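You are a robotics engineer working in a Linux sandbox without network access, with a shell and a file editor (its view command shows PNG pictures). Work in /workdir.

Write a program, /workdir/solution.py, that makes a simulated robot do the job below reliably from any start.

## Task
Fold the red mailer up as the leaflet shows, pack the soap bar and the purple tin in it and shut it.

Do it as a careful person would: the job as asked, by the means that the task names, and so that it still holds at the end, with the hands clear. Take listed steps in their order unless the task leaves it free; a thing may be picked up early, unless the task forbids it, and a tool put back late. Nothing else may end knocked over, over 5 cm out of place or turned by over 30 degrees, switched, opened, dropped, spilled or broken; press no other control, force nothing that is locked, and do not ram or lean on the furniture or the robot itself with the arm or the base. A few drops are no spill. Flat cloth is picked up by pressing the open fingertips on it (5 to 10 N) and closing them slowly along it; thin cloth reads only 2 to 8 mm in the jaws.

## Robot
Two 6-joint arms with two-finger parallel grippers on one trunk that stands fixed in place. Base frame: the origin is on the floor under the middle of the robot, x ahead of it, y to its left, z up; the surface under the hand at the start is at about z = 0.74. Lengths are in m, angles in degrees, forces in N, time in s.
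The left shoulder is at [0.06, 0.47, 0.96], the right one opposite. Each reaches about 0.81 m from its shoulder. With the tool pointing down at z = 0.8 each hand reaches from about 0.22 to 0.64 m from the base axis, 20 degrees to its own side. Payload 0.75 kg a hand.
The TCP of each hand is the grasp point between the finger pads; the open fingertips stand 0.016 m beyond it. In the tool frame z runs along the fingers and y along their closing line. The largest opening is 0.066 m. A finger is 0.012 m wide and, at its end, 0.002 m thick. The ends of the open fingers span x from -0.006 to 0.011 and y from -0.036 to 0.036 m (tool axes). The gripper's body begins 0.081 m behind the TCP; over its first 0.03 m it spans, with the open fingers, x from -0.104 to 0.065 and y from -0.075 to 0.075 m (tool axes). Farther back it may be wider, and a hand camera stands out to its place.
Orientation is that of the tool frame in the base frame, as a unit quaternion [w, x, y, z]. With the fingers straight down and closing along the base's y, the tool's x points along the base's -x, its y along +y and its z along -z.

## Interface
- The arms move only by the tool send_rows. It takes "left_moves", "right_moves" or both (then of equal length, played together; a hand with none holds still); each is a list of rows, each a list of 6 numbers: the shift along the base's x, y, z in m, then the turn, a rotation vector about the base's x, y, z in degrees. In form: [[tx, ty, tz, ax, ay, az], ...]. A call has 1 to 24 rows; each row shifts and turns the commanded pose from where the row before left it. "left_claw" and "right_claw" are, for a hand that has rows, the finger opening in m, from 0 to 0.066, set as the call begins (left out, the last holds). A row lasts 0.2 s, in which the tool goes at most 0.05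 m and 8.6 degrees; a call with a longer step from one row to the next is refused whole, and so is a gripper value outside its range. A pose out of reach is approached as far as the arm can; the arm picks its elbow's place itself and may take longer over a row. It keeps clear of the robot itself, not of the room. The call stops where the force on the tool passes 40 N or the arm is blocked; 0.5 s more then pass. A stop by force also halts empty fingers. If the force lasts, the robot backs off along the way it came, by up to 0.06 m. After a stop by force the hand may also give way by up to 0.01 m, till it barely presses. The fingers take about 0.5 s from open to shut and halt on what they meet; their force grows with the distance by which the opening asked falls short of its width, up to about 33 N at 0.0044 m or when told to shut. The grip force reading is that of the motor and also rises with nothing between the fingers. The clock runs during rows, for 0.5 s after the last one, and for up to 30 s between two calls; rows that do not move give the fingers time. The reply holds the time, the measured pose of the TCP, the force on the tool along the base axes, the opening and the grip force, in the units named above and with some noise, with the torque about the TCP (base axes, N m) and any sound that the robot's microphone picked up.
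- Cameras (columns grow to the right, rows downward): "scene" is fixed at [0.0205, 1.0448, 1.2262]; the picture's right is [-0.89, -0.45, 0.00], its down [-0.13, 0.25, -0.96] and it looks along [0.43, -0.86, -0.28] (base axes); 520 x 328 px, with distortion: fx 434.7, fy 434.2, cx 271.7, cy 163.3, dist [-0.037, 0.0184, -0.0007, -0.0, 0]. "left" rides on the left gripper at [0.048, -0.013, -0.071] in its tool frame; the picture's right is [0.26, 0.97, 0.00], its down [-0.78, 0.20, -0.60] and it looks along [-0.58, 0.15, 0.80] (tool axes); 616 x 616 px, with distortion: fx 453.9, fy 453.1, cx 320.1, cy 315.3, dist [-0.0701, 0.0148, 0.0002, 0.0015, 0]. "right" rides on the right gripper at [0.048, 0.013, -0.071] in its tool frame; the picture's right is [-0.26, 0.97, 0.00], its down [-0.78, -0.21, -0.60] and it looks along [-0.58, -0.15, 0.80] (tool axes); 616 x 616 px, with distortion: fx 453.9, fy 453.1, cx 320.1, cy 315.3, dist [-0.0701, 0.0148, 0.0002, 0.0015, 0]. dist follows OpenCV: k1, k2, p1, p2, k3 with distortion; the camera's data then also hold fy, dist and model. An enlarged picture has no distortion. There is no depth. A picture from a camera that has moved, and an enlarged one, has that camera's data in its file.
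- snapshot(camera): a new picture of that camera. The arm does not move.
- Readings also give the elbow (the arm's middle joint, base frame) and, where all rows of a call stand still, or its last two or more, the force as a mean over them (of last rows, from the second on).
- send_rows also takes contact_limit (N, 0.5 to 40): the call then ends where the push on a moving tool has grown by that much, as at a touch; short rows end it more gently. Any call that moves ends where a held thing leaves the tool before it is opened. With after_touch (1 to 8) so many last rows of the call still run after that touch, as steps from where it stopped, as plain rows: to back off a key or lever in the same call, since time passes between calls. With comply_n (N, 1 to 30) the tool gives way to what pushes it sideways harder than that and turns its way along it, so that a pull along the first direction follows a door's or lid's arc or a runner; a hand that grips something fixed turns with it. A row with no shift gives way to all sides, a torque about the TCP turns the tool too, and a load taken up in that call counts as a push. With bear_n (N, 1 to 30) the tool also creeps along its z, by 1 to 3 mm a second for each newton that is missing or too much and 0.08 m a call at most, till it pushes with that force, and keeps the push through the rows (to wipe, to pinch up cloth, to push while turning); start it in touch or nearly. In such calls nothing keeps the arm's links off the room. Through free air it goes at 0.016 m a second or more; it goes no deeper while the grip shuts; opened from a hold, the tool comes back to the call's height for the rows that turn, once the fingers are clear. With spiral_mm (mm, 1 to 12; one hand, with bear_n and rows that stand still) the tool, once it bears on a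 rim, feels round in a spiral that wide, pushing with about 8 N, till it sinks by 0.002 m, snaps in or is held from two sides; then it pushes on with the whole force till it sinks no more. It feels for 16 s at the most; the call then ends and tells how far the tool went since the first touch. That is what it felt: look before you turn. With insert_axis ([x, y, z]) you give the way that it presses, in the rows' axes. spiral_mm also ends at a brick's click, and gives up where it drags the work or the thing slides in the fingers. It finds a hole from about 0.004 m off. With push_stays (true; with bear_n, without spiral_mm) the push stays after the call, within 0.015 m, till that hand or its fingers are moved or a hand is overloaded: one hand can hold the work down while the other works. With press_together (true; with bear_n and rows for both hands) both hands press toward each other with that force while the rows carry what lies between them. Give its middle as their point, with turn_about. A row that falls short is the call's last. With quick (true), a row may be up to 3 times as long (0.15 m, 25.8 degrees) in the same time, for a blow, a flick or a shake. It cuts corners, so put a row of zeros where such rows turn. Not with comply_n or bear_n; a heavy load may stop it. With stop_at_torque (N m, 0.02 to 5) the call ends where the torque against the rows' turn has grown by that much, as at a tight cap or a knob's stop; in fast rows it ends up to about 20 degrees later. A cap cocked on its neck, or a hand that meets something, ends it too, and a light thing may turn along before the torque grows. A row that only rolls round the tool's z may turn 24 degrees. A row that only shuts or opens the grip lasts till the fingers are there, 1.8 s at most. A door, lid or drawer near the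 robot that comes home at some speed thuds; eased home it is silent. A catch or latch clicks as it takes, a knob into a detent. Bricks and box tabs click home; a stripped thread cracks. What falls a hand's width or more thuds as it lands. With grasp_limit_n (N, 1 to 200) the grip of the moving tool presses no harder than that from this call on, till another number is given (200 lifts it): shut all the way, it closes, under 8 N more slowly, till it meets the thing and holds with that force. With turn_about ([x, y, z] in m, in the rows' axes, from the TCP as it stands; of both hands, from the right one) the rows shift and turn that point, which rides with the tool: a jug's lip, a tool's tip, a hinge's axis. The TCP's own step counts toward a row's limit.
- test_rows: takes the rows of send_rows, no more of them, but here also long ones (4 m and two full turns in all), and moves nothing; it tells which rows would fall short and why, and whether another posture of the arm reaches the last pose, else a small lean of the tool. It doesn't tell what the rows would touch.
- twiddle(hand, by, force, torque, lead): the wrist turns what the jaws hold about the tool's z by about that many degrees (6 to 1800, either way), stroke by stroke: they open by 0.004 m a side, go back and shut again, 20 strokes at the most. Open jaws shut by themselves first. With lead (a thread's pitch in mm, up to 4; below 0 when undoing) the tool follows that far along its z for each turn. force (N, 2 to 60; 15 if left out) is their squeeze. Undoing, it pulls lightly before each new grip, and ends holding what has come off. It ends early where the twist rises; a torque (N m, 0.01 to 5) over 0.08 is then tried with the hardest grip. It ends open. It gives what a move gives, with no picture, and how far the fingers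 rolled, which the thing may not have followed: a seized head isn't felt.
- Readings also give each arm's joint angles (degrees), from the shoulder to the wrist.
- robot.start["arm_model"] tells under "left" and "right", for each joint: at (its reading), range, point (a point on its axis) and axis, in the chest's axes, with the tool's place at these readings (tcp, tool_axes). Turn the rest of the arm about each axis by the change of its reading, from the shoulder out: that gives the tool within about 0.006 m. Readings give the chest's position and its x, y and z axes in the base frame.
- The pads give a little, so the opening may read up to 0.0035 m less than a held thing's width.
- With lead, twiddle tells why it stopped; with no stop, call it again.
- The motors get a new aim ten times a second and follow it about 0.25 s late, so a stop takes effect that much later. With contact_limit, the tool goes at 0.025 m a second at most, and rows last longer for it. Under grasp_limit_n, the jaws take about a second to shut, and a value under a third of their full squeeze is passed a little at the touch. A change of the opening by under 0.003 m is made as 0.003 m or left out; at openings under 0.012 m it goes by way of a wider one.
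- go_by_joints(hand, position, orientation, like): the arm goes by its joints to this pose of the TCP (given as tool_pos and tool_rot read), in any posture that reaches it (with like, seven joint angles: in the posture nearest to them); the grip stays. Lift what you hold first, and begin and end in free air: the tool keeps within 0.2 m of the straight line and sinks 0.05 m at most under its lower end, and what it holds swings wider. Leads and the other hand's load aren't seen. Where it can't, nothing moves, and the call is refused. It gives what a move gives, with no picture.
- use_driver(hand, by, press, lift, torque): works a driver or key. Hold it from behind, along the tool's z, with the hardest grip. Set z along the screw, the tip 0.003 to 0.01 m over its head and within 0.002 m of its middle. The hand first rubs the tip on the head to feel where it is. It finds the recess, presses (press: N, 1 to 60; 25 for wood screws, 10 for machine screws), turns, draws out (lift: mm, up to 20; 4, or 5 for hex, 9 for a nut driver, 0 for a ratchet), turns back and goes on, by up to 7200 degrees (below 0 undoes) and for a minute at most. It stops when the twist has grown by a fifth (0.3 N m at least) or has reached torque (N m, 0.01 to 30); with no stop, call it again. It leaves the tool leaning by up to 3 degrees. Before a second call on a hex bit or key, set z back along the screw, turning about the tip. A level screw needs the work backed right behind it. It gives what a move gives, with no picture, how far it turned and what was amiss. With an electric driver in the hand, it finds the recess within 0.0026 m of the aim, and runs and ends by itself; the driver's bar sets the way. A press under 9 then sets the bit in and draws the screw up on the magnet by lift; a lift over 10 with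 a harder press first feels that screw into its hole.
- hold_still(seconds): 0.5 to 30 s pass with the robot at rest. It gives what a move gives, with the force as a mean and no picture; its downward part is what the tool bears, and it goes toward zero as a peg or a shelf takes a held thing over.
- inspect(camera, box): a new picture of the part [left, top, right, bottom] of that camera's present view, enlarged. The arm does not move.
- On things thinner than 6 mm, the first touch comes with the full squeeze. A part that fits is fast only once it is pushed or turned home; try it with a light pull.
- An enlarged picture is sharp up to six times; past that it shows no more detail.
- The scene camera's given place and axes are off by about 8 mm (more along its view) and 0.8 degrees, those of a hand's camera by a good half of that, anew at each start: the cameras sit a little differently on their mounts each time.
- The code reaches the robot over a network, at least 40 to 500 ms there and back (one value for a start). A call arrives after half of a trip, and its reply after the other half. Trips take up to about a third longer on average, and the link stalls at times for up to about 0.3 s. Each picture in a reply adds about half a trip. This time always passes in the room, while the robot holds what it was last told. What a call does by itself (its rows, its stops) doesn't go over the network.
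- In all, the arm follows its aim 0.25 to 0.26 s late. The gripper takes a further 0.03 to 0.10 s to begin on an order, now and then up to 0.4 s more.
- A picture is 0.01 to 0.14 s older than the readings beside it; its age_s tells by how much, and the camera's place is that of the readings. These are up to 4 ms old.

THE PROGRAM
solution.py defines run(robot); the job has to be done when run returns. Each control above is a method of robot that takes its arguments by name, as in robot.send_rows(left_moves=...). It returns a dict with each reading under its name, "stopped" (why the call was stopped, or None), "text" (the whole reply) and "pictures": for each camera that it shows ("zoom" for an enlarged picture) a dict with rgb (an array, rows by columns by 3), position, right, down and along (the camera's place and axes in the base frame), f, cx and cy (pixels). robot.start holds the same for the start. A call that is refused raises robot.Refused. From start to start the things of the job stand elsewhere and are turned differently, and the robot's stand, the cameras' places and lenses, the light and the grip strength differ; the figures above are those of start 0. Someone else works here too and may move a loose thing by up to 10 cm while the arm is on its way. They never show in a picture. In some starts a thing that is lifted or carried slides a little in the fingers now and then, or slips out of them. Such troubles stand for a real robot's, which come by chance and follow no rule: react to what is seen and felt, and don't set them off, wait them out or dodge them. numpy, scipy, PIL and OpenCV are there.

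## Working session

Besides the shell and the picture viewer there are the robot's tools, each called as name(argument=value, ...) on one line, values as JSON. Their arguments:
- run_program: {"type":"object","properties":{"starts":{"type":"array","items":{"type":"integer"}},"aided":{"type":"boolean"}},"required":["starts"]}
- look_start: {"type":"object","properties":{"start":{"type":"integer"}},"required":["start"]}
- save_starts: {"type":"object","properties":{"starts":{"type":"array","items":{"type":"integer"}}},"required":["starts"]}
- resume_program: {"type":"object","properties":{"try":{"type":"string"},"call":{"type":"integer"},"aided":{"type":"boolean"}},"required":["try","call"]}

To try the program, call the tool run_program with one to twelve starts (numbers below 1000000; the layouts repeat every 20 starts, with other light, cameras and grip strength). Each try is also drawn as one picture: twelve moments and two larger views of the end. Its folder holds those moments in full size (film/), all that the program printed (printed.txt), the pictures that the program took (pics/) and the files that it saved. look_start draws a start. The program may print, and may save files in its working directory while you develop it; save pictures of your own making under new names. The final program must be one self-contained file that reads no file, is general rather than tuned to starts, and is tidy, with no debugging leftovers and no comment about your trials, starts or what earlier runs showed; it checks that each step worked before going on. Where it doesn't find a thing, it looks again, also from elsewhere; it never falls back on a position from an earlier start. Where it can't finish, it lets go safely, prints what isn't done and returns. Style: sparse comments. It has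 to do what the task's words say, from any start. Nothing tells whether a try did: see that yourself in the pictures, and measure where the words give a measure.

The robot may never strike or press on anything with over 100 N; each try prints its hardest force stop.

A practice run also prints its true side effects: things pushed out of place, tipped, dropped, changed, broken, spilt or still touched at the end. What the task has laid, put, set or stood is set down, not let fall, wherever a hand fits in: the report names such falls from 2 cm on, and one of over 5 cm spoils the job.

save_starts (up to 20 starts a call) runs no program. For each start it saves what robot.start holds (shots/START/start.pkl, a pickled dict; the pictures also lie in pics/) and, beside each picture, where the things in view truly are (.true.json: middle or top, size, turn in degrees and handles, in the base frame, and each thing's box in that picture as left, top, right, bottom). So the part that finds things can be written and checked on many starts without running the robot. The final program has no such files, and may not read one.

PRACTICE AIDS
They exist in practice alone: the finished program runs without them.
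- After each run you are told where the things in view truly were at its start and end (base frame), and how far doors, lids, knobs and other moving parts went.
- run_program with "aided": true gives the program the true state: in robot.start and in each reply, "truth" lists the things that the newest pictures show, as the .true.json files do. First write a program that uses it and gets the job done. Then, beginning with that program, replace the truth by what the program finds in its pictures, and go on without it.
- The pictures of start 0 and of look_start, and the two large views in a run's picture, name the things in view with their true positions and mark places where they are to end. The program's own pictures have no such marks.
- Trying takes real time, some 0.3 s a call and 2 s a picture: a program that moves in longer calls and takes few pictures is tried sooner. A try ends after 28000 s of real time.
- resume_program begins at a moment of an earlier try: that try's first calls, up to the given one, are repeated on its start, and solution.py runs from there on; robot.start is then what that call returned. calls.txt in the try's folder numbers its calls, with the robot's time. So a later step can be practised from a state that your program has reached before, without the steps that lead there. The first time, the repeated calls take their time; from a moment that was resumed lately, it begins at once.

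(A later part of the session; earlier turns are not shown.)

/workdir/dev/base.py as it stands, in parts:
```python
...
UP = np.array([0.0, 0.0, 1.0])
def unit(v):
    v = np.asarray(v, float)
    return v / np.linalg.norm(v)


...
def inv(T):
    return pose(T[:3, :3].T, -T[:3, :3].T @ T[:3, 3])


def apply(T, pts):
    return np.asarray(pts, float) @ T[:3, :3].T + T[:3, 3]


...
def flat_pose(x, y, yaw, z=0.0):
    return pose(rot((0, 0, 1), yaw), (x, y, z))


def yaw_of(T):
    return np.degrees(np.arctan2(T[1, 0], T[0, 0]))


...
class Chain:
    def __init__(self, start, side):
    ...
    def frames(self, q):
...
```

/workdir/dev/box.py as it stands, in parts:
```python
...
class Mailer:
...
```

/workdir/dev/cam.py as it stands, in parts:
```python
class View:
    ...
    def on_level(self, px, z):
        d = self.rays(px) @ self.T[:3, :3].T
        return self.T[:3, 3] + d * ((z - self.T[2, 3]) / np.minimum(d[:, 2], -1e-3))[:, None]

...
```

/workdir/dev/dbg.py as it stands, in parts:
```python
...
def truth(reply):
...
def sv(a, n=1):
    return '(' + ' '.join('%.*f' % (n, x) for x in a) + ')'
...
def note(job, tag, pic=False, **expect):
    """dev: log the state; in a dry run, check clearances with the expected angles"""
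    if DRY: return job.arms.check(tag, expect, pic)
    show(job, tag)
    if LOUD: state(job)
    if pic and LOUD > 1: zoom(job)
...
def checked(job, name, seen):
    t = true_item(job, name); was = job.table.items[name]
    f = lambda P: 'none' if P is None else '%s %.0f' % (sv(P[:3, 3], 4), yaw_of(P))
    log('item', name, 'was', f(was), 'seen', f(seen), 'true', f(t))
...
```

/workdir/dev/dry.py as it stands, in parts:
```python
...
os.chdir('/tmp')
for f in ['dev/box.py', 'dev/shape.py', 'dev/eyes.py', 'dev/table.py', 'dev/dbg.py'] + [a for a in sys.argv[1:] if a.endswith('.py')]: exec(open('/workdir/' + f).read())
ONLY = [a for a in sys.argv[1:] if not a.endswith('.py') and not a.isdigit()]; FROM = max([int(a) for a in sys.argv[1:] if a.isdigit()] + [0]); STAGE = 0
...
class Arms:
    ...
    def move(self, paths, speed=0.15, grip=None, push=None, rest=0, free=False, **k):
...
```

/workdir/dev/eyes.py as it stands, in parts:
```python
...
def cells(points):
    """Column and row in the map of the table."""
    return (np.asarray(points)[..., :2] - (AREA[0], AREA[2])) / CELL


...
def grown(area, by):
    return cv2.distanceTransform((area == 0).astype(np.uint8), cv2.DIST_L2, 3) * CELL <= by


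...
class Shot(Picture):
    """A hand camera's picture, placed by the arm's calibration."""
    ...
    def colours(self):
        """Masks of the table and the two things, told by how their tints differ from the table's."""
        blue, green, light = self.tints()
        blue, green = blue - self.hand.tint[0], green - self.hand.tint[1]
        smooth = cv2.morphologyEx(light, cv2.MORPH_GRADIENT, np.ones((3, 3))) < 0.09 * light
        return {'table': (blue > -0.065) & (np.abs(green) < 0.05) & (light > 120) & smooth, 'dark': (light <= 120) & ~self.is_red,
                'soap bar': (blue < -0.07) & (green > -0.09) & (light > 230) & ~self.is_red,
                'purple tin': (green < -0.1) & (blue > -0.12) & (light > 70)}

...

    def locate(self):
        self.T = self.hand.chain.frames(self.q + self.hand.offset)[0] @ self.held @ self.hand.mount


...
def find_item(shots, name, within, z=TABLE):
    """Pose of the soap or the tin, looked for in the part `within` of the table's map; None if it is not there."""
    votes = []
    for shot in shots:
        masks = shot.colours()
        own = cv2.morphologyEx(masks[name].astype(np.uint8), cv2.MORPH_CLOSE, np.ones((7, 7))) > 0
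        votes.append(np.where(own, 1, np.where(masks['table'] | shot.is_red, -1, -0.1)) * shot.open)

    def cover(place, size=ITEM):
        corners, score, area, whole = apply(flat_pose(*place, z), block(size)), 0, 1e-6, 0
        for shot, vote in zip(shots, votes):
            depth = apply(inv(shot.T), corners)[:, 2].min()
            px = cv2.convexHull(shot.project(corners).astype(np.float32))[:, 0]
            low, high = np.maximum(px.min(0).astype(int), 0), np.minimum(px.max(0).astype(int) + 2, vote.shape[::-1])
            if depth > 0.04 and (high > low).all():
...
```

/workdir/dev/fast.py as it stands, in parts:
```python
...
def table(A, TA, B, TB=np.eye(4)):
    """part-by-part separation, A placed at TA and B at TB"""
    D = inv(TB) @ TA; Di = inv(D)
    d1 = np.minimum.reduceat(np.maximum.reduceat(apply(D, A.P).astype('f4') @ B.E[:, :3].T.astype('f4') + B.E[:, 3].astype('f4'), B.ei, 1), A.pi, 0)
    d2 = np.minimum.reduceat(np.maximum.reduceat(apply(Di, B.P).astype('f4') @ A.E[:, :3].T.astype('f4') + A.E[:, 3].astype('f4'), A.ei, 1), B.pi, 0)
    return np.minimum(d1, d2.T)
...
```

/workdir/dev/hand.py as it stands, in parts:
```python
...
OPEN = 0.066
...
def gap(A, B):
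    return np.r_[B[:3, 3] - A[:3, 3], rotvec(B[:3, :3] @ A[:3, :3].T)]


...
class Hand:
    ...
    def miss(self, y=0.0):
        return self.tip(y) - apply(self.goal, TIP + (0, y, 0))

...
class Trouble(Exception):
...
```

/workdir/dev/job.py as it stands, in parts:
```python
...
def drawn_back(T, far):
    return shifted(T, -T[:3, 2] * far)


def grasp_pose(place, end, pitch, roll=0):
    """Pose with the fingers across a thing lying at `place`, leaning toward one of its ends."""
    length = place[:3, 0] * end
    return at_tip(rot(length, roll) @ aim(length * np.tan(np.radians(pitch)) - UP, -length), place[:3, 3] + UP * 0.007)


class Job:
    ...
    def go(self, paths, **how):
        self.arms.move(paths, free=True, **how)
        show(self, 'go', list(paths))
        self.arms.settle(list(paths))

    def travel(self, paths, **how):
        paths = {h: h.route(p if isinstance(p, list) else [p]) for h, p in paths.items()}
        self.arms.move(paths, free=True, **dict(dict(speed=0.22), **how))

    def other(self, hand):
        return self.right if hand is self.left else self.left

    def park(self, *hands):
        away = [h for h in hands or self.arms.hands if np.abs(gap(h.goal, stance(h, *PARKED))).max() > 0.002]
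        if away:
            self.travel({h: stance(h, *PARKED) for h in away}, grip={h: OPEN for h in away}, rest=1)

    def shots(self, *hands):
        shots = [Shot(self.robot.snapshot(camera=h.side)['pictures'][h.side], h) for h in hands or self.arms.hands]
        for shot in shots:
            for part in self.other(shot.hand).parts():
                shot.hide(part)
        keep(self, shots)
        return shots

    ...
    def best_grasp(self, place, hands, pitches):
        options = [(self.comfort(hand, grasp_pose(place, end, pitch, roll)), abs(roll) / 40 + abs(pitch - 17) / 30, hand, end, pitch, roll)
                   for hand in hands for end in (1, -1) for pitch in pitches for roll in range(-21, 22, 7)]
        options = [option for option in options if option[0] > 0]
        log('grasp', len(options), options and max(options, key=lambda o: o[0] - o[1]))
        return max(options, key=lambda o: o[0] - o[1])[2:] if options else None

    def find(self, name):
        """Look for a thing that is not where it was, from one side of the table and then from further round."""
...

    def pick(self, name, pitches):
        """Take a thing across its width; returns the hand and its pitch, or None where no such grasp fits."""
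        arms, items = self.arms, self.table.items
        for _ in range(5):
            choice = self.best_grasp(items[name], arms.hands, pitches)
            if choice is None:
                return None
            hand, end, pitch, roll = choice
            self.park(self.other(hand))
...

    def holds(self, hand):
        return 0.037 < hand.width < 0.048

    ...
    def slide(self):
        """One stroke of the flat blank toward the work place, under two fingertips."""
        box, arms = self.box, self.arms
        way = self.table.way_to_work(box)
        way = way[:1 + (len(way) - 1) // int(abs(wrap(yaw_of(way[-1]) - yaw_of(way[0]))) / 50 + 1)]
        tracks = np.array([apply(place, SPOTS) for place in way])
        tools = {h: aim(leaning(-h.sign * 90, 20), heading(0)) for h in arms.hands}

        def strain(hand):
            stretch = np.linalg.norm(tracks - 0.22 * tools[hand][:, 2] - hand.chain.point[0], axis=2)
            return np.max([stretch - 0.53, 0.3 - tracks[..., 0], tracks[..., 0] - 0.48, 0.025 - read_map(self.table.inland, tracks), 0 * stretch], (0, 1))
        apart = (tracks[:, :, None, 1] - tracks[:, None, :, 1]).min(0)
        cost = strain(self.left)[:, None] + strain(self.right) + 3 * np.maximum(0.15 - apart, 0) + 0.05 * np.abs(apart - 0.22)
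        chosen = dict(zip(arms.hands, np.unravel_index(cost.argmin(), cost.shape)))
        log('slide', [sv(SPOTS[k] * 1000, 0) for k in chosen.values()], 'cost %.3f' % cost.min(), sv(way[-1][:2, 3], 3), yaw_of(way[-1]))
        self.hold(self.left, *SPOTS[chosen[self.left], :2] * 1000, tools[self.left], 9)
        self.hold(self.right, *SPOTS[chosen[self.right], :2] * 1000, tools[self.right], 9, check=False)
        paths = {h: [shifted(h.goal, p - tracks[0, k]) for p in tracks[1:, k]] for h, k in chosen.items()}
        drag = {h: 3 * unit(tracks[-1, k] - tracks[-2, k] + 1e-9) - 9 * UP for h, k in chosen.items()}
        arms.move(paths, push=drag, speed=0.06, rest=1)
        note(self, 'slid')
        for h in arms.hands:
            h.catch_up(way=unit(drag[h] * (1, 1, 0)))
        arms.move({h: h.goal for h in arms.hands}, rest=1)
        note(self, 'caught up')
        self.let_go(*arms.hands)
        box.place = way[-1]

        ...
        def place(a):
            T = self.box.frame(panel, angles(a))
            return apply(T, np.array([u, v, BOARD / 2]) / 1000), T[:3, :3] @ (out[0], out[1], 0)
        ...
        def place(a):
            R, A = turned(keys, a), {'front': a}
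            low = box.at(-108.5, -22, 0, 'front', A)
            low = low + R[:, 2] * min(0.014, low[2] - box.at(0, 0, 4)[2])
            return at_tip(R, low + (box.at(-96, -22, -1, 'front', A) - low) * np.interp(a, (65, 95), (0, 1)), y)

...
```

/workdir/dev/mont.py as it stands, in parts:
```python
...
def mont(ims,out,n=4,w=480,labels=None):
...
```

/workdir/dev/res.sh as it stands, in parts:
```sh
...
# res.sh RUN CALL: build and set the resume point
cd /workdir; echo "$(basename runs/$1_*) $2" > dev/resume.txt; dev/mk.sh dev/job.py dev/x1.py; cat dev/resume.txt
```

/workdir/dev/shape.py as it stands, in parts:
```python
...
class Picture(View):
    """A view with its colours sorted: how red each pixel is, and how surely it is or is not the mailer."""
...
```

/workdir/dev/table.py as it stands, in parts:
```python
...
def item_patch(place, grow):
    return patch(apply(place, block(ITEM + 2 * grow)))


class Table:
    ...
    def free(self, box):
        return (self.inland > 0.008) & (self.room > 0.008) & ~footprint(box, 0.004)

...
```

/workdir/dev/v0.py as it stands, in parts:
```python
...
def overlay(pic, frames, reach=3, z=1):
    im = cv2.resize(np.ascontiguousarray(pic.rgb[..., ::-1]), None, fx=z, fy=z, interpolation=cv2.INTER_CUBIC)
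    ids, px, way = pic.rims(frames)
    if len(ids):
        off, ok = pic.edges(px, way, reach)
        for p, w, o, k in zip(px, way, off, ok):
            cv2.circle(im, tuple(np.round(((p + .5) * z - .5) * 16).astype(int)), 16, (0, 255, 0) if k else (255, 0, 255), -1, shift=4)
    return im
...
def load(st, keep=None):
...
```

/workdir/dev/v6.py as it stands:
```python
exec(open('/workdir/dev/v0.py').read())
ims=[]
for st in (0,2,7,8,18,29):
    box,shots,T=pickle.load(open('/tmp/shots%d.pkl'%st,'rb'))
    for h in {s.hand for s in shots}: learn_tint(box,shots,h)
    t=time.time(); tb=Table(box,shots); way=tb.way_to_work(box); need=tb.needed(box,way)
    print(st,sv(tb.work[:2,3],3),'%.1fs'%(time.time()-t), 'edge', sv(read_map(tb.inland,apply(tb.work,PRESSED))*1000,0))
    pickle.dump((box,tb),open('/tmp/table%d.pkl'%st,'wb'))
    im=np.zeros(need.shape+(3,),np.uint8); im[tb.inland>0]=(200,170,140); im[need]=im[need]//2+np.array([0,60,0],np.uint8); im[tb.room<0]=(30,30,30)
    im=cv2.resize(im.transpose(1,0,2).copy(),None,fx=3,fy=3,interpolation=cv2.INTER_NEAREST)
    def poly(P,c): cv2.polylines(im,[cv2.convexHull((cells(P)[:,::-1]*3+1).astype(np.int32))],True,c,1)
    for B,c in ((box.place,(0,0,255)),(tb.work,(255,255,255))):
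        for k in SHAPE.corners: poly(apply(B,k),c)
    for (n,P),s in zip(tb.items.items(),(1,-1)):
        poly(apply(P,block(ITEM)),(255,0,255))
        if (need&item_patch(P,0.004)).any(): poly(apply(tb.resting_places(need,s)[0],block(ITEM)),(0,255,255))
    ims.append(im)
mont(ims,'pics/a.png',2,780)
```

run_program(starts=[2,18,0], aided=true)

```text
start 2: the program ran to its end; ended at 223 s after 174 calls; force stops 0; side effects: none; picture: runs/051_start2/film.png
truly, at the start (base frame, m): red mailer middle [0.362, -0.052, 0.741], turned -157.0 degrees; soap bar middle [0.376, 0.127, 0.749], turned -100.0 degrees; red mailer inside top [0.364, -0.056, 0.743], turned -157.0 degrees; purple tin middle [0.483, -0.405, 0.749], turned -154.0 degrees; red mailer right lid wing middle [0.336, -0.24, 0.741], turned to 0.0 degrees (shut 90.0, open 0.0); red mailer lid middle [0.425, -0.201, 0.741], turned to -0.0 degrees (shut 90.0, open 0.0); red mailer right back ear middle [0.294, -0.169, 0.741], turned to 0.0 degrees (shut 90.0, open 0.0); red mailer back wall middle [0.394, -0.128, 0.741], turned to -0.0 degrees (shut 90.0, open 0.0); red mailer front wall middle [0.331, 0.022, 0.741], turned to 0.0 degrees (shut 90.0, open 0.0); red mailer tuck flap middle [0.455, -0.271, 0.741], turned to -0.0 degrees (shut 90.0, open 0.0); red mailer left front ear middle [0.431, 0.064, 0.741], turned to -0.0 degrees (shut 90.0, open 0.0); red mailer right outer wall middle [0.255, -0.098, 0.741], turned to -0.0 degrees (shut 90.0, open 0.0); red mailer right wall top middle [0.227, -0.11, 0.741], turned to 0.0 degrees (shut 90.0, open 0.0); red mailer left lid wing middle [0.515, -0.164, 0.741], turned to 0.0 degrees (shut 90.0, open 0.0); red mailer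 right inner wall middle [0.199, -0.122, 0.741], turned to 0.0 degrees (shut 90.0, open 0.0); red mailer left outer wall middle [0.469, -0.007, 0.741], turned to -0.0 degrees (shut 90.0, open 0.0)
truly, at the end (base frame, m): red mailer middle [0.365, -0.004, 0.742], turned -99.0 degrees; soap bar middle [0.609, 0.171, 0.749], turned 179.0 degrees; red mailer inside top [0.369, -0.004, 0.743], turned -99.0 degrees; purple tin middle [0.483, -0.405, 0.749], turned -154.0 degrees; red mailer right inner wall middle [0.338, -0.179, 0.742], turned to 0.1 degrees (shut 90.0, open 0.0); red mailer left inner wall middle [0.392, 0.171, 0.742], turned to 0.0 degrees (shut 90.0, open 0.0); red mailer right wall top middle [0.342, -0.149, 0.742], turned to -0.1 degrees (shut 90.0, open 0.0); red mailer left wall top middle [0.388, 0.142, 0.742], turned to -0.0 degrees (shut 90.0, open 0.0); red mailer left front ear middle [0.303, 0.116, 0.742], turned to 0.0 degrees (shut 90.0, open 0.0); red mailer right outer wall middle [0.347, -0.118, 0.742], turned to 0.0 degrees (shut 90.0, open 0.0); red mailer left outer wall middle [0.383, 0.111, 0.742], turned to 0.0 degrees (shut 90.0, open 0.0); red mailer right back ear middle [0.427, -0.123, 0.742], turned to 0.1 degrees (shut 90.0, open 0.0); red mailer right front ear middle [0.269, -0.098, 0.742], turned to 0.0 degrees (shut 90.0, open 0.0); red mailer left back ear middle [0.461, 0.091, 0.742], turned to 0.0 degrees (shut 90.0, open 0.0); red mailer right lid wing middle [0.51, -0.124, 0.742], turned to 0.1 degrees (shut 90.0, open 0.0); red mailer front wall middle [0.285, 0.009, 0.742], turned to 0.0 degrees (shut 90.0, open 0.0)
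truly, parts that move: red mailer right lid wing turns from 90 (shut) to 0 (open) degrees: 0 at the start, 0 to 0.1 on the way, 0.1 at the end; red mailer lid turns from 90 (shut) to 0 (open) degrees: -0 at the start, -0 to -0 on the way, 0 at the end; red mailer right back ear turns from 90 (shut) to 0 (open) degrees: 0 at the start, 0 to 0.1 on the way, 0.1 at the end; red mailer back wall turns from 90 (shut) to 0 (open) degrees: -0 at the start, -0 to -0 on the way, -0 at the end; red mailer front wall turns from 90 (shut) to 0 (open) degrees: 0 at the start, 0 to 0 on the way, 0 at the end; red mailer tuck flap turns from 90 (shut) to 0 (open) degrees: -0 at the start, -0 to 0.2 on the way, 0.2 at the end; red mailer left front ear turns from 90 (shut) to 0 (open) degrees: -0 at the start, -0 to -0 on the way, 0 at the end; red mailer right outer wall turns from 90 (shut) to 0 (open) degrees: -0 at the start, -0 to -0 on the way, 0 at the end

start 18: the program ran to its end; ended at 225 s after 155 calls; force stops 0; side effects: none; picture: runs/051_start18/film.png
truly, at the start (base frame, m): red mailer middle [0.416, 0.046, 0.741], turned 145.0 degrees; soap bar middle [0.582, 0.265, 0.749], turned -155.0 degrees; red mailer inside top [0.413, 0.043, 0.743], turned 145.0 degrees; purple tin middle [0.538, -0.18, 0.749], turned -173.0 degrees; red mailer lid middle [0.324, -0.087, 0.741], turned to -0.0 degrees (shut 90.0, open 0.0); red mailer back wall middle [0.369, -0.021, 0.741], turned to -0.0 degrees (shut 90.0, open 0.0); red mailer left lid wing middle [0.403, -0.142, 0.741], turned to 0.0 degrees (shut 90.0, open 0.0); red mailer tuck flap middle [0.281, -0.149, 0.741], turned to -0.0 degrees (shut 90.0, open 0.0); red mailer left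 back ear middle [0.459, -0.081, 0.741], turned to 0.0 degrees (shut 90.0, open 0.0); red mailer right lid wing middle [0.244, -0.032, 0.741], turned to 0.0 degrees (shut 90.0, open 0.0); red mailer right back ear middle [0.281, 0.042, 0.741], turned to 0.0 degrees (shut 90.0, open 0.0); red mailer right front ear middle [0.372, 0.174, 0.741], turned to -0.0 degrees (shut 90.0, open 0.0); red mailer left outer wall middle [0.511, -0.02, 0.741], turned to -0.0 degrees (shut 90.0, open 0.0); red mailer left wall top middle [0.537, -0.037, 0.741], turned to 0.0 degrees (shut 90.0, open 0.0); red mailer right outer wall middle [0.32, 0.112, 0.741], turned to -0.0 degrees (shut 90.0, open 0.0); red mailer right wall top middle [0.295, 0.13, 0.741], turned to 0.0 degrees (shut 90.0, open 0.0)
truly, at the end (base frame, m): red mailer middle [0.373, 0.035, 0.742], turned -100.0 degrees; soap bar middle [0.582, 0.265, 0.749], turned -155.0 degrees; red mailer inside top [0.377, 0.034, 0.743], turned -100.0 degrees; purple tin middle [0.636, -0.218, 0.749], turned 180.0 degrees; orange salt slab middle [0.33, -0.334, 0.753], turned -94.0 degrees; red mailer left inner wall middle [0.403, 0.21, 0.742], turned to 0.0 degrees (shut 90.0, open 0.0); red mailer left wall top middle [0.397, 0.18, 0.742], turned to 0.2 degrees (shut 90.0, open 0.0); pink salt slab middle [0.42, -0.336, 0.753], turned -94.0 degrees; red mailer left front ear middle [0.312, 0.156, 0.742], turned to 0.0 degrees (shut 90.0, open 0.0); red mailer right inner wall middle [0.343, -0.14, 0.742], turned to 0.0 degrees (shut 90.0, open 0.0); red mailer left outer wall middle [0.392, 0.149, 0.742], turned to 0.0 degrees (shut 90.0, open 0.0); red mailer right wall top middle [0.348, -0.11, 0.742], turned to -0.0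 degrees (shut 90.0, open 0.0); red mailer right outer wall middle [0.353, -0.079, 0.742], turned to 0.0 degrees (shut 90.0, open 0.0); red mailer left back ear middle [0.47, 0.129, 0.742], turned to 0.1 degrees (shut 90.0, open 0.0); red salt slab middle [0.515, -0.336, 0.753], turned -86.0 degrees; salt peak middle [0.32, -0.454, 0.768], turned -90.0 degrees
truly, parts that move: red mailer lid turns from 90 (shut) to 0 (open) degrees: -0 at the start, -0 to -0 on the way, 0 at the end; red mailer back wall turns from 90 (shut) to 0 (open) degrees: -0 at the start, -0 to -0 on the way, -0 at the end; red mailer left lid wing turns from 90 (shut) to 0 (open) degrees: 0 at the start, 0 to 0.1 on the way, 0.1 at the end; red mailer tuck flap turns from 90 (shut) to 0 (open) degrees: -0 at the start, -0 to 0.1 on the way, 0.1 at the end; red mailer left back ear turns from 90 (shut) to 0 (open) degrees: 0 at the start, 0 to 0.1 on the way, 0.1 at the end; red mailer right lid wing turns from 90 (shut) to 0 (open) degrees: 0 at the start, 0 to 0.1 on the way, 0.1 at the end; red mailer right back ear turns from 90 (shut) to 0 (open) degrees: 0 at the start, 0 to 0.1 on the way, 0.1 at the end; red mailer right front ear turns from 90 (shut) to 0 (open) degrees: -0 at the start, -0 to -0 on the way, 0 at the end

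start 0: the program crashed; ended at 136 s after 90 calls; force stops 0; side effects: none; picture: runs/051_start0/film.png
truly, at the start (base frame, m): red mailer middle [0.385, -0.067, 0.741], turned -121.0 degrees; soap bar middle [0.564, 0.173, 0.749], turned 92.0 degrees; red mailer inside top [0.388, -0.069, 0.743], turned -121.0 degrees; purple tin middle [0.601, -0.363, 0.749], turned 20.0 degrees; red mailer right lid wing middle [0.473, -0.235, 0.741], turned to 0.0 degrees (shut 90.0, open 0.0); red mailer right back ear middle [0.397, -0.202, 0.741], turned to 0.0 degrees (shut 90.0, open 0.0); red mailer right inner wall middle [0.293, -0.218, 0.741], turned to 0.0 degrees (shut 90.0, open 0.0); red mailer right wall top middle [0.308, -0.192, 0.741], turned to 0.0 degrees (shut 90.0, open 0.0); pink salt slab middle [0.42, -0.486, 0.753], turned -94.0 degrees; red mailer lid middle [0.523, -0.152, 0.741], turned to -0.0 degrees (shut 90.0, open 0.0); red mailer right outer wall middle [0.324, -0.166, 0.741], turned to -0.0 degrees (shut 90.0, open 0.0); red salt slab middle [0.515, -0.486, 0.753], turned -86.0 degrees; red mailer tuck flap middle [0.588, -0.191, 0.741], turned to -0.0 degrees (shut 90.0, open 0.0); red mailer back wall middle [0.455, -0.11, 0.741], turned to -0.0 degrees (shut 90.0, open 0.0); orange salt slab middle [0.33, -0.484, 0.753], turned -94.0 degrees; white salt slab middle [0.605, -0.488, 0.753], turned -86.0 degrees
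truly, at the end (base frame, m): red mailer middle [0.385, -0.067, 0.741], turned -121.0 degrees; soap bar middle [0.504, 0.219, 0.749], turned 94.0 degrees; red mailer inside top [0.388, -0.069, 0.743], turned -121.0 degrees; purple tin middle [0.601, -0.363, 0.749], turned 20.0 degrees; red mailer right inner wall middle [0.293, -0.218, 0.741], turned to 0.0 degrees (shut 90.0, open 0.0); red mailer right wall top middle [0.308, -0.192, 0.741], turned to 0.0 degrees (shut 90.0, open 0.0); red mailer right back ear middle [0.397, -0.202, 0.741], turned to 0.0 degrees (shut 90.0, open 0.0); red mailer right outer wall middle [0.324, -0.166, 0.741], turned to -0.0 degrees (shut 90.0, open 0.0); red mailer right lid wing middle [0.473, -0.235, 0.741], turned to 0.0 degrees (shut 90.0, open 0.0); red mailer right front ear middle [0.26, -0.118, 0.741], turned to -0.0 degrees (shut 90.0, open 0.0); red mailer back wall middle [0.455, -0.11, 0.741], turned to -0.0 degrees (shut 90.0, open 0.0); red mailer left front ear middle [0.373, 0.067, 0.741], turned to -0.0 degrees (shut 90.0, open 0.0); red mailer lid middle [0.523, -0.152, 0.741], turned to -0.0 degrees (shut 90.0, open 0.0); red mailer left inner wall middle [0.478, 0.084, 0.741], turned to 0.0 degrees (shut 90.0, open 0.0); orange salt slab middle [0.33, -0.484, 0.753], turned -94.0 degrees; red mailer front wall middle [0.316, -0.025, 0.741], turned to 0.0 degrees (shut 90.0, open 0.0)
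truly, parts that move: red mailer right lid wing turns from 90 (shut) to 0 (open) degrees: 0 at the start, 0 to 0 on the way, 0 at the end; red mailer right back ear turns from 90 (shut) to 0 (open) degrees: 0 at the start, 0 to 0 on the way, 0 at the end; red mailer right inner wall turns from 90 (shut) to 0 (open) degrees: 0 at the start, 0 to 0 on the way, 0 at the end; red mailer right wall top turns from 90 (shut) to 0 (open) degrees: 0 at the start, 0 to 0 on the way, 0 at the end; red mailer lid turns from 90 (shut) to 0 (open) degrees: -0 at the start, -0 to -0 on the way, -0 at the end; red mailer right outer wall turns from 90 (shut) to 0 (open) degrees: -0 at the start, -0 to -0 on the way, -0 at the end; red mailer tuck flap turns from 90 (shut) to 0 (open) degrees: -0 at the start, -0 to -0 on the way, -0 at the end; red mailer back wall turns from 90 (shut) to 0 (open) degrees: -0 at the start, -0 to -0 on the way, -0 at the end
Traceback (most recent call last):
  File "solution.py", line 1819, in run
    _run(REC)
    ~~~~^^^^^
  File "solution.py", line 1782, in run
    job.make_room(); job.look()
    ~~~~~~~~~~~~~^^
  File "solution.py", line 1283, in make_room
    self.set_aside(name, needed)
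    ~~~~~~~~~~~~~~^^^^^^^^^^^^^^
  File "solution.py", line 1262, in set_aside
    taken = self.pick(name, (17, 5, 30, 42))
  File "solution.py", line 1243, in pick
    raise Trouble('the %s could not be picked up' % name)
<run_path>.Trouble: the soap bar could not be picked up
```

```bash
cd /workdir; for s in 0 2 18; do echo "== $s"; grep -v '^[0-9]*: go ' runs/051_start$s/log.txt | cut -c1-200; done
```

```text
== 0
38: good views [11, 12] [ 0.3  0.2 -0.5 -0.3 -0.8 -1.8] [ 0.6 -0.2  0.1 -1.5 -1.4  3.1]
38: in place? share 0.76 n 526 off 0.3
41: gauge (4.2 -0.5) 0.07340925229935949
41: LOOK (0.389 -0.068) -31.2 moved (-0.0 -0.0) -0.0  ?tuck,lBe,lO,lT,lW
41: work (0.367 -0.000) {'soap bar': ('(0.567 0.173)', 91), 'purple tin': ('(0.604 -0.360)', 21)}
41: grasp 25 (np.float64(0.7581780566549743), 0.175, <<run_path>.Hand object at 0x7fcb42a127b0>, -1, 17, 7)
45: item soap bar was (0.5670 0.1727 0.7400) 91 seen (0.5497 0.1870 0.7400) 93 true (0.5349 0.1987 0.7400) 94
46: grasp 30 (np.float64(0.9747450787930699), 0.175, <<run_path>.Hand object at 0x7fcb42a127b0>, -1, 17, 7)
52: item soap bar was (0.5497 0.1870 0.7400) 93 seen none true (0.5079 0.2187 0.7400) 94
58: grasp 40 (1.0, 0.0, <<run_path>.Hand object at 0x7fcb42a127b0>, -1, 17, 0)
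63: item soap bar was (0.5070 0.2285 0.7400) 94 seen none true (0.5079 0.2187 0.7400) 94
69: grasp 40 (1.0, 0.0, <<run_path>.Hand object at 0x7fcb42a127b0>, -1, 17, 0)
73: item soap bar was (0.5080 0.2220 0.7400) 94 seen none true (0.5079 0.2187 0.7400) 94
79: grasp 40 (1.0, 0.0, <<run_path>.Hand object at 0x7fcb42a127b0>, -1, 17, 0)
84: item soap bar was (0.5070 0.2310 0.7400) 91 seen none true (0.5079 0.2187 0.7400) 94
== 2
38: good views [9, 12] [-1.1  0.1 -0.4  1.3  2.6  2.5] [ 1.1 -0.  -0.  -0.2 -2.2 -0.5]
38: in place? share 0.83 n 419 off 0.6
41: gauge (1.7 5.1) 0.7553097017245257
41: LOOK (0.364 -0.047) -66.2 moved (0.0 -0.0) 0.0  ?lO,lT,lI,rFe
41: work (0.365 -0.000) {'soap bar': ('(0.375 0.131)', 81), 'purple tin': ('(0.488 -0.397)', 23)}
41: grasp 50 (1.0, 0.0, <<run_path>.Hand object at 0x7f230c8927b0>, 1, 17, 0)
47: item soap bar was (0.3750 0.1312 0.7400) 81 seen (0.3752 0.1317 0.7400) 81 true (0.3753 0.1323 0.7400) -99
52: astride | l (-160 82 5) e(-1 -1 -2) F(0 -1 -2) w58.1  
54: held | l (-154 79 30) e(-1 -0 -1) F(0 0 -3) w41.4  
54: aside soap bar (0.608 0.178 0.740) 0.0
62: low | l (-108 313 13) e(-0 -1 -0) F(-6 3 1) w41.4  
63: down | l (-108 314 6) e(-0 -1 -1) F(-1 -1 7) w41.4  
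65: off | l (-117 289 102) e(2 2 -1) F(6 -4 -1) w50.5  
68: LOOK (0.364 -0.047) -66.2 moved (0.0 0.0) 0.0  ?lO,lT,lI,rFe
68: slide ['(-81 55 3)', '(135 -45 3)'] cost 0.001 (0.390 -0.021) -36.582526271607364
70: in place? share 0.80 n 259 off 0.3
77: in place? share 0.78 n 242 off 0.5
84: slid | l (-112 43 2) e(-1 0 1) F(4 -2 4) w0.0 | r (126 61 4) e(-0 -1 0) F(-8 -6 12) w0.0  
85: caught up | l (-113 43 2) e(-1 -0 1) F(5 -2 4) w0.0 | r (126 62 4) e(-0 -0 0) F(-7 -6 12) w0.0  
90: LOOK (0.389 -0.024) -45.8 moved (1.2 -3.0) -9.2  ?lBe,lO,lI,lW
90: slide ['(-28 116 3)', '(28 -116 3)'] cost 0.001 (0.365 -0.000) -7.000000000000014
92: in place? share 0.81 n 276 off 0.1
98: in place? share 0.78 n 251 off 1.1
106: slid | l (-131 72 2) e(-3 0 0) F(4 -3 3) w0.0 | r (59 -74 3) e(-1 -0 0) F(-7 -2 9) w0.0  
107: caught up | l (-132 72 2) e(-3 -0 0) F(0 0 -0) w0.0 | r (59 -74 3) e(-1 0 0) F(-6 -3 9) w0.0  
112: LOOK (0.391 -0.000) -22.7 moved (25.8 2.8) -15.7  ?B,lid,tuck,lW
112: slide ['(28 116 3)', '(28 -116 3)'] cost 0.000 (0.365 -0.000) -6.999999999999993
114: in place? share 0.73 n 270 off 0.9
118: in place? share 0.71 n 248 off 0.8
125: slid | l (-25 113 2) e(3 4 0) F(6 -3 5) w0.0 | r (31 -114 3) e(-3 0 0) F(-9 -3 13) w0.0  
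126: caught up | l (-26 114 2) e(2 4 0) F(6 -3 4) w0.0 | r (33 -113 3) e(-1 1 0) F(-9 -2 12) w0.0  
131: LOOK (0.382 0.004) -14.9 moved (16.4 6.3) -7.9  ?B,lid,tuck,lW
131: slide ['(25 176 3)', '(28 -50 3)'] cost 0.000 (0.365 -0.000) -6.9999999999999885
133: in place? share 0.73 n 277 off 0.6
140: in place? share 0.69 n 268 off 0.3
148: slid | l (-13 171 3) e(1 1 0) F(5 -1 5) w0.0 | r (20 -55 3) e(1 -1 0) F(2 0 4) w0.0  
149: caught up | l (-14 170 3) e(1 1 0) F(6 -2 5) w0.0 | r (18 -55 3) e(-1 -1 0) F(2 1 1) w0.0  
154: LOOK (0.369 0.003) -11.3 moved (3.4 3.3) -4.3  ?B,lid,tuck,lW
154: slide ['(28 50 3)', '(25 -176 3)'] cost 0.000 (0.365 -0.000) -6.999999999999992
156: in place? share 0.73 n 287 off 0.6
160: in place? share 0.78 n 251 off 0.2
168: slid | l (22 49 2) e(1 1 1) F(4 -2 3) w0.0 | r (32 -178 4) e(-3 -1 1) F(-8 -1 11) w0.0  
169: caught up | l (21 49 2) e(0 1 0) F(6 -1 4) w0.0 | r (34 -178 3) e(-1 -1 0) F(-9 -2 11) w0.0  
174: LOOK (0.366 0.002) -8.4 moved (0.9 1.6) -1.4  ?B,lid,tuck,lW
174: done
== 18
38: good views [12, 12] [ 0.7 -0.1 -0.1 -1.3  0.5  2.6] [ 0.8  0.1 -0.1 -2.2  0.5  0.1]
38: in place? share 0.82 n 464 off 0.2
41: gauge (-2.2 -0.4) 0.29241453833747705
41: LOOK (0.413 0.046) -124.7 moved (0.0 0.0) 0.0  ?B,lFe,lBe,lO,lT,lI,rBe,rW
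41: work (0.369 0.036) {'soap bar': ('(0.580 0.260)', -168), 'purple tin': ('(0.534 -0.179)', 7)}
41: grasp 25 (np.float64(0.9362769323587418), 0.0, <<run_path>.Hand object at 0x7f8684461590>, 1, 17, 0)
47: item purple tin was (0.5345 -0.1790 0.7400) 7 seen (0.5340 -0.1800 0.7400) 7 true (0.5370 -0.1797 0.7400) -173
49: astride | r (117 227 8) e(-0 -0 1) F(-4 -3 1) w57.9  
51: held | r (122 223 29) e(0 0 -2) F(5 2 -3) w41.4  
51: aside purple tin (0.632 -0.218 0.740) 0.0
54: low | r (92 330 13) e(-0 -0 0) F(-6 -3 0) w41.4  
55: down | r (90 331 12) e(-2 1 5) F(-6 -3 10) w41.4  
57: off | r (109 305 103) e(0 -0 1) F(6 2 -0) w50.4  
60: LOOK (0.413 0.046) -124.7 moved (0.0 0.0) 0.0  ?B,lFe,lBe,lO,lT,lI,rBe,rW
60: slide ['(0 0 3)', '(237 45 3)'] cost 0.000 (0.393 0.059) -85.47172364110834
62: in place? share 0.86 n 233 off 0.6
66: in place? share 0.83 n 212 off 0.9
74: slid | l (-0 -23 5) e(-1 0 0) F(6 -2 3) w0.0 | r (157 160 4) e(1 -1 -0) F(-9 -3 10) w0.0  
75: caught up | l (0 -24 4) e(-0 -0 0) F(6 -3 4) w0.0 | r (155 161 4) e(-0 0 -0) F(-9 -3 12) w0.0  
80: LOOK (0.401 0.062) -92.7 moved (-2.3 8.0) -7.2  ?B,lBe,lO,lT,lI,lW,rBe,rI
80: slide ['(-81 55 3)', '(135 -45 3)'] cost 0.000 (0.378 0.057) -49.85379273083126
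82: in place? share 0.93 n 222 off 2.0
86: in place? share 0.93 n 215 off 2.0
91: slid | l (-93 -36 5) e(-2 1 0) F(7 -1 4) w0.0 | r (135 33 4) e(-0 -3 -0) F(-8 -3 12) w0.0  
92: caught up | l (-93 -38 4) e(-2 -1 0) F(6 0 3) w0.0 | r (134 36 3) e(-1 -0 -0) F(-9 -4 11) w0.0  
97: LOOK (0.409 0.066) -65.7 moved (13.7 29.4) -15.9  ?B,lBe,lT,lI,lW,rO,rT,rI
97: slide ['(-81 55 3)', '(135 -45 3)'] cost 0.001 (0.385 0.054) -36.35379273083126
99: in place? share 0.82 n 214 off 1.8
103: in place? share 0.82 n 207 off 1.8
111: slid | l (-98 -18 5) e(-1 1 0) F(6 0 3) w0.0 | r (140 -1 4) e(-1 -0 0) F(-9 -5 12) w0.0  
112: caught up | l (-98 -19 4) e(-1 0 0) F(6 0 4) w0.0 | r (140 -0 4) e(-1 -0 0) F(-7 -3 10) w0.0  
117: LOOK (0.406 0.069) -46.7 moved (7.9 24.7) -10.4  ?B,lid,tuck,lBe,lW,rO,rT,rI
117: slide ['(-28 116 3)', '(28 -116 3)'] cost 0.001 (0.369 0.036) -7.000000000000014
119: in place? share 0.80 n 234 off 2.1
124: in place? share 0.79 n 217 off 2.1
132: slid | l (-98 24 4) e(-1 2 0) F(5 1 4) w0.0 | r (94 -121 4) e(-0 -0 0) F(-7 -4 13) w0.0  
133: caught up | l (-99 22 4) e(-2 1 0) F(4 1 4) w0.0 | r (95 -120 4) e(1 1 -0) F(-6 -3 12) w0.0  
138: LOOK (0.378 0.046) -16.3 moved (7.5 10.6) -9.3  ?B,lid,tuck,lBe,lW,rFe,rBe,rW
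138: slide ['(-28 50 3)', '(-25 -176 3)'] cost 0.000 (0.369 0.036) -7.000000000000007
140: in place? share 0.68 n 252 off 1.5
144: in place? share 0.73 n 223 off 2.3
149: slid | l (-42 34 4) e(-0 1 0) F(4 -1 4) w0.0 | r (-3 -190 4) e(-1 -1 0) F(-1 2 3) w0.0  
150: caught up | l (-43 33 5) e(-2 -0 0) F(4 -1 1) w0.0 | r (-2 -191 4) e(-0 -1 0) F(-1 2 5) w0.0  
155: LOOK (0.371 0.034) -9.7 moved (2.0 -1.3) -2.7  ?F,B,lid,tuck,lW,rFe,rBe,rW
155: done
```

```bash
cd /workdir && cat > dev/v9.py <<'EOF'
exec(open('/workdir/dev/v0.py').read())
def tape(folder):
    f = open('/workdir/runs/%s/tape.pkl' % folder, 'rb'); out = [('start', pickle.load(f))]
    while True:
        try: out.append(pickle.load(f))
        except EOFError: return out
def kept(folder):
    """list of look records, with the shots rebuilt"""
    tp = tape(folder); f = open('/workdir/runs/%s/shots.pkl' % folder, 'rb'); out = []
    class H: pass
    while True:
        try: r = pickle.load(f)
        except EOFError: return out
        for i, s in enumerate(r['shots']):
            def make(s=s, pic=tp[s['call']][1]['pictures'][s['side']]):
                shot = Shot.__new__(Shot); Picture.__init__(shot, pic); shot.T = s['T'].copy()
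                shot.open = np.unpackbits(s['open'])[:shot.open.size].reshape(shot.open.shape).astype(np.float32); shot.vote *= shot.open
                shot.hand = H(); shot.hand.tint = s['tint']; shot.hand.side = s['side']; return shot
            r['shots'][i] = make
        out.append(r)
EOF
cat > /tmp/a.py <<'EOF'
exec(open('/workdir/dev/v9.py').read())
ims=[]
for r in kept('051_start0'):
    if r['n'] in (45,52,63,73):
        s=r['shots'][0](); c=s.colours(); im=np.ascontiguousarray(s.rgb[...,::-1]); ims.append(im)
        m=np.zeros_like(im); m[c['table']]=(200,120,0); m[c['soap bar']]=(200,255,255); m[s.is_red]=(0,0,255); m[s.open==0]//=3; ims.append(m)
mont(ims,'pics/a.png',4,380)
EOF
python3 /tmp/a.py
```

```text
(no output)
```

View /workdir/pics/a.png

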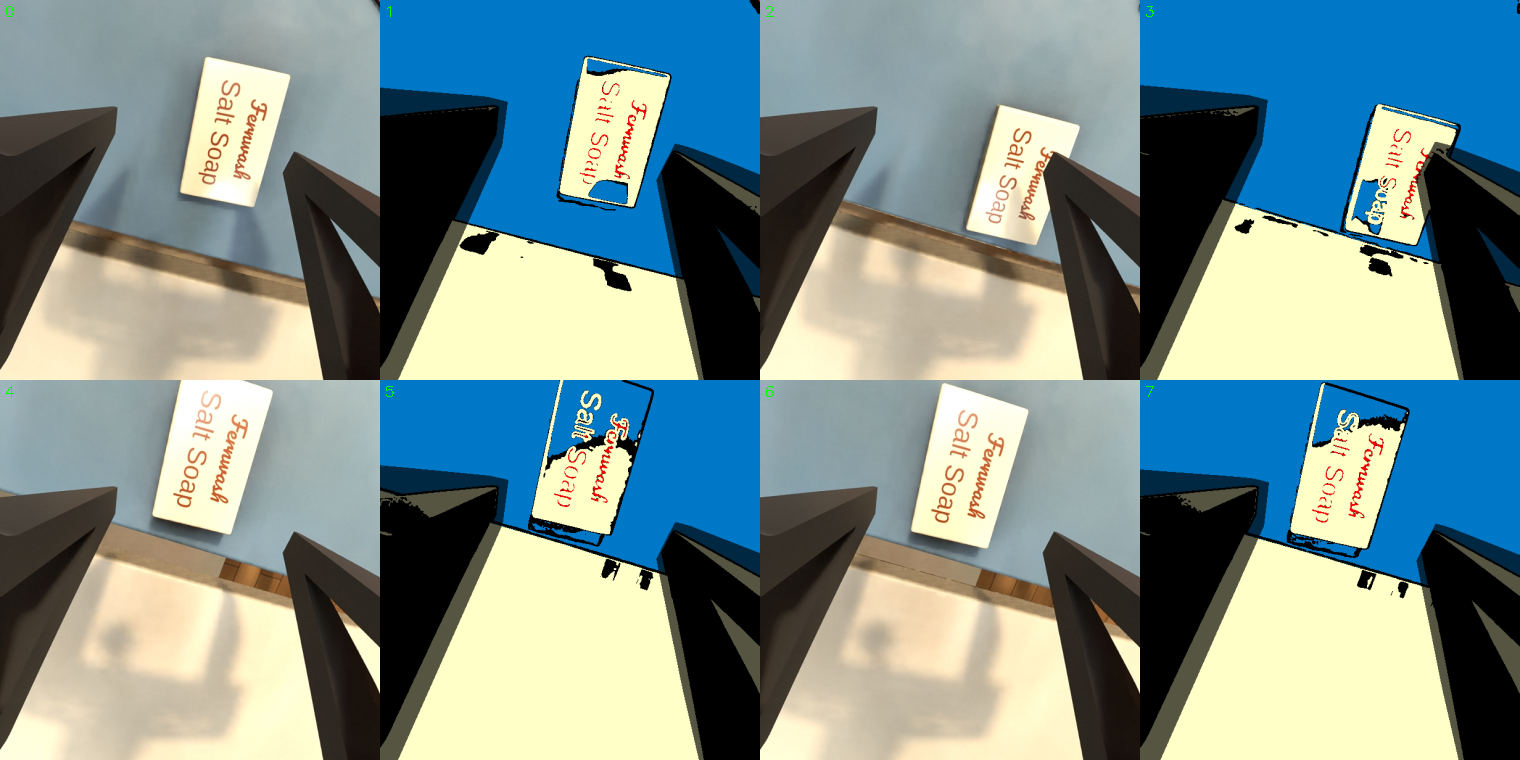

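```bash
cd /workdir && cat >> dev/ed.py <<'EOF'
def sub(path, old, new):
    s = open(path).read(); assert s.count(old) == 1, (path, s.count(old), old); open(path, 'w').write(s.replace(old, new))
def between(path, first, last, new):
    s = open(path).read(); a = s.index(first); b = s.index(last, a) if last else len(s); open(path, 'w').write(s[:a] + new + s[b:])
EOF
python3 - <<'EOF'
exec(open('dev/ed.py').read())
sub('dev/eyes.py', """        return {'table': (blue > -0.065) & (np.abs(green) < 0.05) & (light > 120) & smooth, 'dark': (light <= 120) & ~self.is_red,
                'soap bar': (blue < -0.07) & (green > -0.09) & (light > 230) & ~self.is_red,""",
"""        white = self.rgb.min(2) > 222
        return {'table': (blue > -0.065) & (np.abs(green) < 0.05) & (light > 120) & smooth & ~white, 'dark': (light <= 120) & ~self.is_red,
                'soap bar': (blue < -0.07) & (green > -0.09) & (light > 230) & ~self.is_red | white,""")
sub('dev/eyes.py', """    def locate(self):""", """    def shows(self, area, z):
        \"\"\"The pixels that look at this part of the table's map.\"\"\"
        rows, columns = self.open.shape
        px = np.stack(np.meshgrid(np.arange(2, columns, 4), np.arange(2, rows, 4)), -1)
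        at = cells(self.on_level(px, z)).reshape(px.shape).astype(np.float32)
        return cv2.resize(cv2.remap(area.astype(np.uint8), at, None, cv2.INTER_NEAREST), (columns, rows))

    def locate(self):""")
sub('dev/eyes.py', "np.where(own, 1, np.where(", "np.where(own, shot.shows(grown(within, 0.008), z + 0.012), np.where(")
between('dev/job.py', "    def pick(self", "    def holds(self", '''    def close_in(self, hand, name, end, pitch, roll):
        """Bring the open fingers astride a thing, looking on the way; False if it is not, or does not stay, where it was."""
        items = self.table.items
        for far, within in ((0.055, 0.012), (0.025, 0.005)):
            was = items[name]
            self.go({hand: drawn_back(grasp_pose(was, end, pitch, roll), far)}, grip={hand: 0.058})
            seen = find_item(self.shots(hand), name, self.table.free(self.box) & item_patch(was, 0.05))
            checked(self, name, seen)
            items[name] = seen if seen is None or seen[:3, 0] @ was[:3, 0] > 0 else seen @ flat_pose(0, 0, 180)
            if seen is None or np.abs(gap(was, items[name]) / (1, 1, 1, 1, 1, 18)).max() > within:
                return False
        self.go({hand: grasp_pose(items[name], end, pitch, roll)}, speed=0.06)
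        note(self, 'astride', True)
        return hand.miss()[2] < 0.009

    def pick(self, name, pitches):
        """Take a thing across its width; returns the hand and its pitch, or None where no such grasp fits."""
        arms, items = self.arms, self.table.items
        for _ in range(6):
            if items[name] is None:
                self.find(name)
            choice = self.best_grasp(items[name], arms.hands, pitches)
            if choice is None:
                return None
            hand, end, pitch, roll = choice
            self.park(self.other(hand))
            above = drawn_back(grasp_pose(items[name], end, pitch, roll), 0.1)
            self.travel({hand: above}, grip={hand: 0.058})
            if self.close_in(hand, name, end, pitch, roll):
                arms.move({}, grip={hand: 0}, rest=5, grasp_limit_n=14)
                self.travel({hand: drawn_back(hand.goal, 0.025)}, speed=0.08)
                note(self, 'held')
                if self.holds(hand):
                    return hand, pitch
                arms.move({}, grip={hand: OPEN}, rest=2, grasp_limit_n=200)
            self.travel({hand: above})
        raise Trouble('the %s could not be picked up' % name)

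''')
sub('dev/job.py', "tools[self.left], 9)", "tools[self.left], 17)")
sub('dev/job.py', "tools[self.right], 9, check", "tools[self.right], 17, check")
sub('dev/job.py', "3 * unit(tracks[-1, k] - tracks[-2, k] + 1e-9) - 9 * UP", "5 * unit(tracks[-1, k] - tracks[-2, k] + 1e-9) - 17 * UP")
EOF
cat > /tmp/a.py <<'EOF'
exec(open('/workdir/dev/v9.py').read())
box,tb=pickle.load(open('/tmp/table0.pkl','rb'))
K=kept('051_start0'); G=K[-1]['G']
for r in K:
    if r['n']>41:
        t={t['name']:t for t in r['truth']}.get('soap bar')
        P=find_item([s() for s in r['shots']],'soap bar',tb.free(box))
        print(r['n'],len(r['shots']), None if P is None else (sv(P[:2,3],4), round(yaw_of(P))), t and sv(apply(G,t['centre']),4))
EOF
python3 /tmp/a.py; python3 dev/v6.py; cat > /tmp/b.py <<'EOF'
exec(open('/workdir/dev/v0.py').read())
for st in (0,2,7,8,18,29):
    box,shots,T=pickle.load(open('/tmp/shots%d.pkl'%st,'rb')); box,tb=pickle.load(open('/tmp/table%d.pkl'%st,'rb'))
    G=box.place@inv(truth(dict(truth=list(T.values())))[0])
    print(st,[(sv((P[:3,3]-apply(G,T[n]['centre']))[:2]*1000), round((yaw_of(P)-T[n]['yaw']+90)%180-90)) for n,P in tb.items.items()])
EOF
python3 /tmp/b.py
```

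```text
45 1 ('(0.5497 0.1868)', 93) (0.5349 0.1987 0.7490)
52 1 ('(0.5093 0.2175)', 94) (0.5079 0.2187 0.7490)
57 2 ('(0.5077 0.2195)', 92) (0.5079 0.2187 0.7490)
63 1 ('(0.5097 0.2188)', 94) (0.5079 0.2187 0.7490)
68 2 ('(0.5070 0.2195)', 91) (0.5079 0.2187 0.7490)
73 1 ('(0.5097 0.2183)', 94) (0.5079 0.2187 0.7490)
78 2 ('(0.5070 0.2195)', 93) (0.5079 0.2187 0.7490)
84 1 ('(0.5095 0.2187)', 94) (0.5079 0.2187 0.7490)
89 2 ('(0.5070 0.2195)', 92) (0.5079 0.2187 0.7490)
0 (0.367 -0.000) 3.3s edge (8 3 48 90)
2 (0.365 -0.000) 3.3s edge (59 54 4 136)
7 (0.363 0.036) 3.2s edge (12 8 144 94)
8 (0.367 -0.000) 3.1s edge (8 3 100 86)
18 (0.363 0.036) 2.9s edge (8 3 144 90)
29 (0.361 -0.004) 3.3s edge (46 42 4 128)
0 [('(-0.6 -0.3)', 0), ('(-1.4 2.6)', 1)]
2 [('(-0.4 -1.0)', 1), ('(-1.6 2.9)', 2)]
7 [('(2.0 0.0)', 2), ('(-1.2 0.6)', -1)]
8 [('(0.5 -0.7)', 0), ('(0.5 -0.1)', 1)]
18 [('(-0.4 -5.0)', -12), ('(-1.3 1.9)', 0)]
29 [('(-1.7 -0.8)', 0), ('(-1.9 2.2)', 1)]
```

```bash
cd /workdir && cat > /tmp/a.py <<'EOF'
exec(open('/workdir/dev/v9.py').read())
r=kept('051_start2')[-1]; box=Mailer(r['place']); ims=[]
for s in r['shots']:
    s=s(); im=overlay(s,box.frames(),6); im[s.open==0]//=2; ims.append(im)
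mont(ims,'pics/a.png',2,616)
EOF
python3 /tmp/a.py
```

```text
(no output)
```

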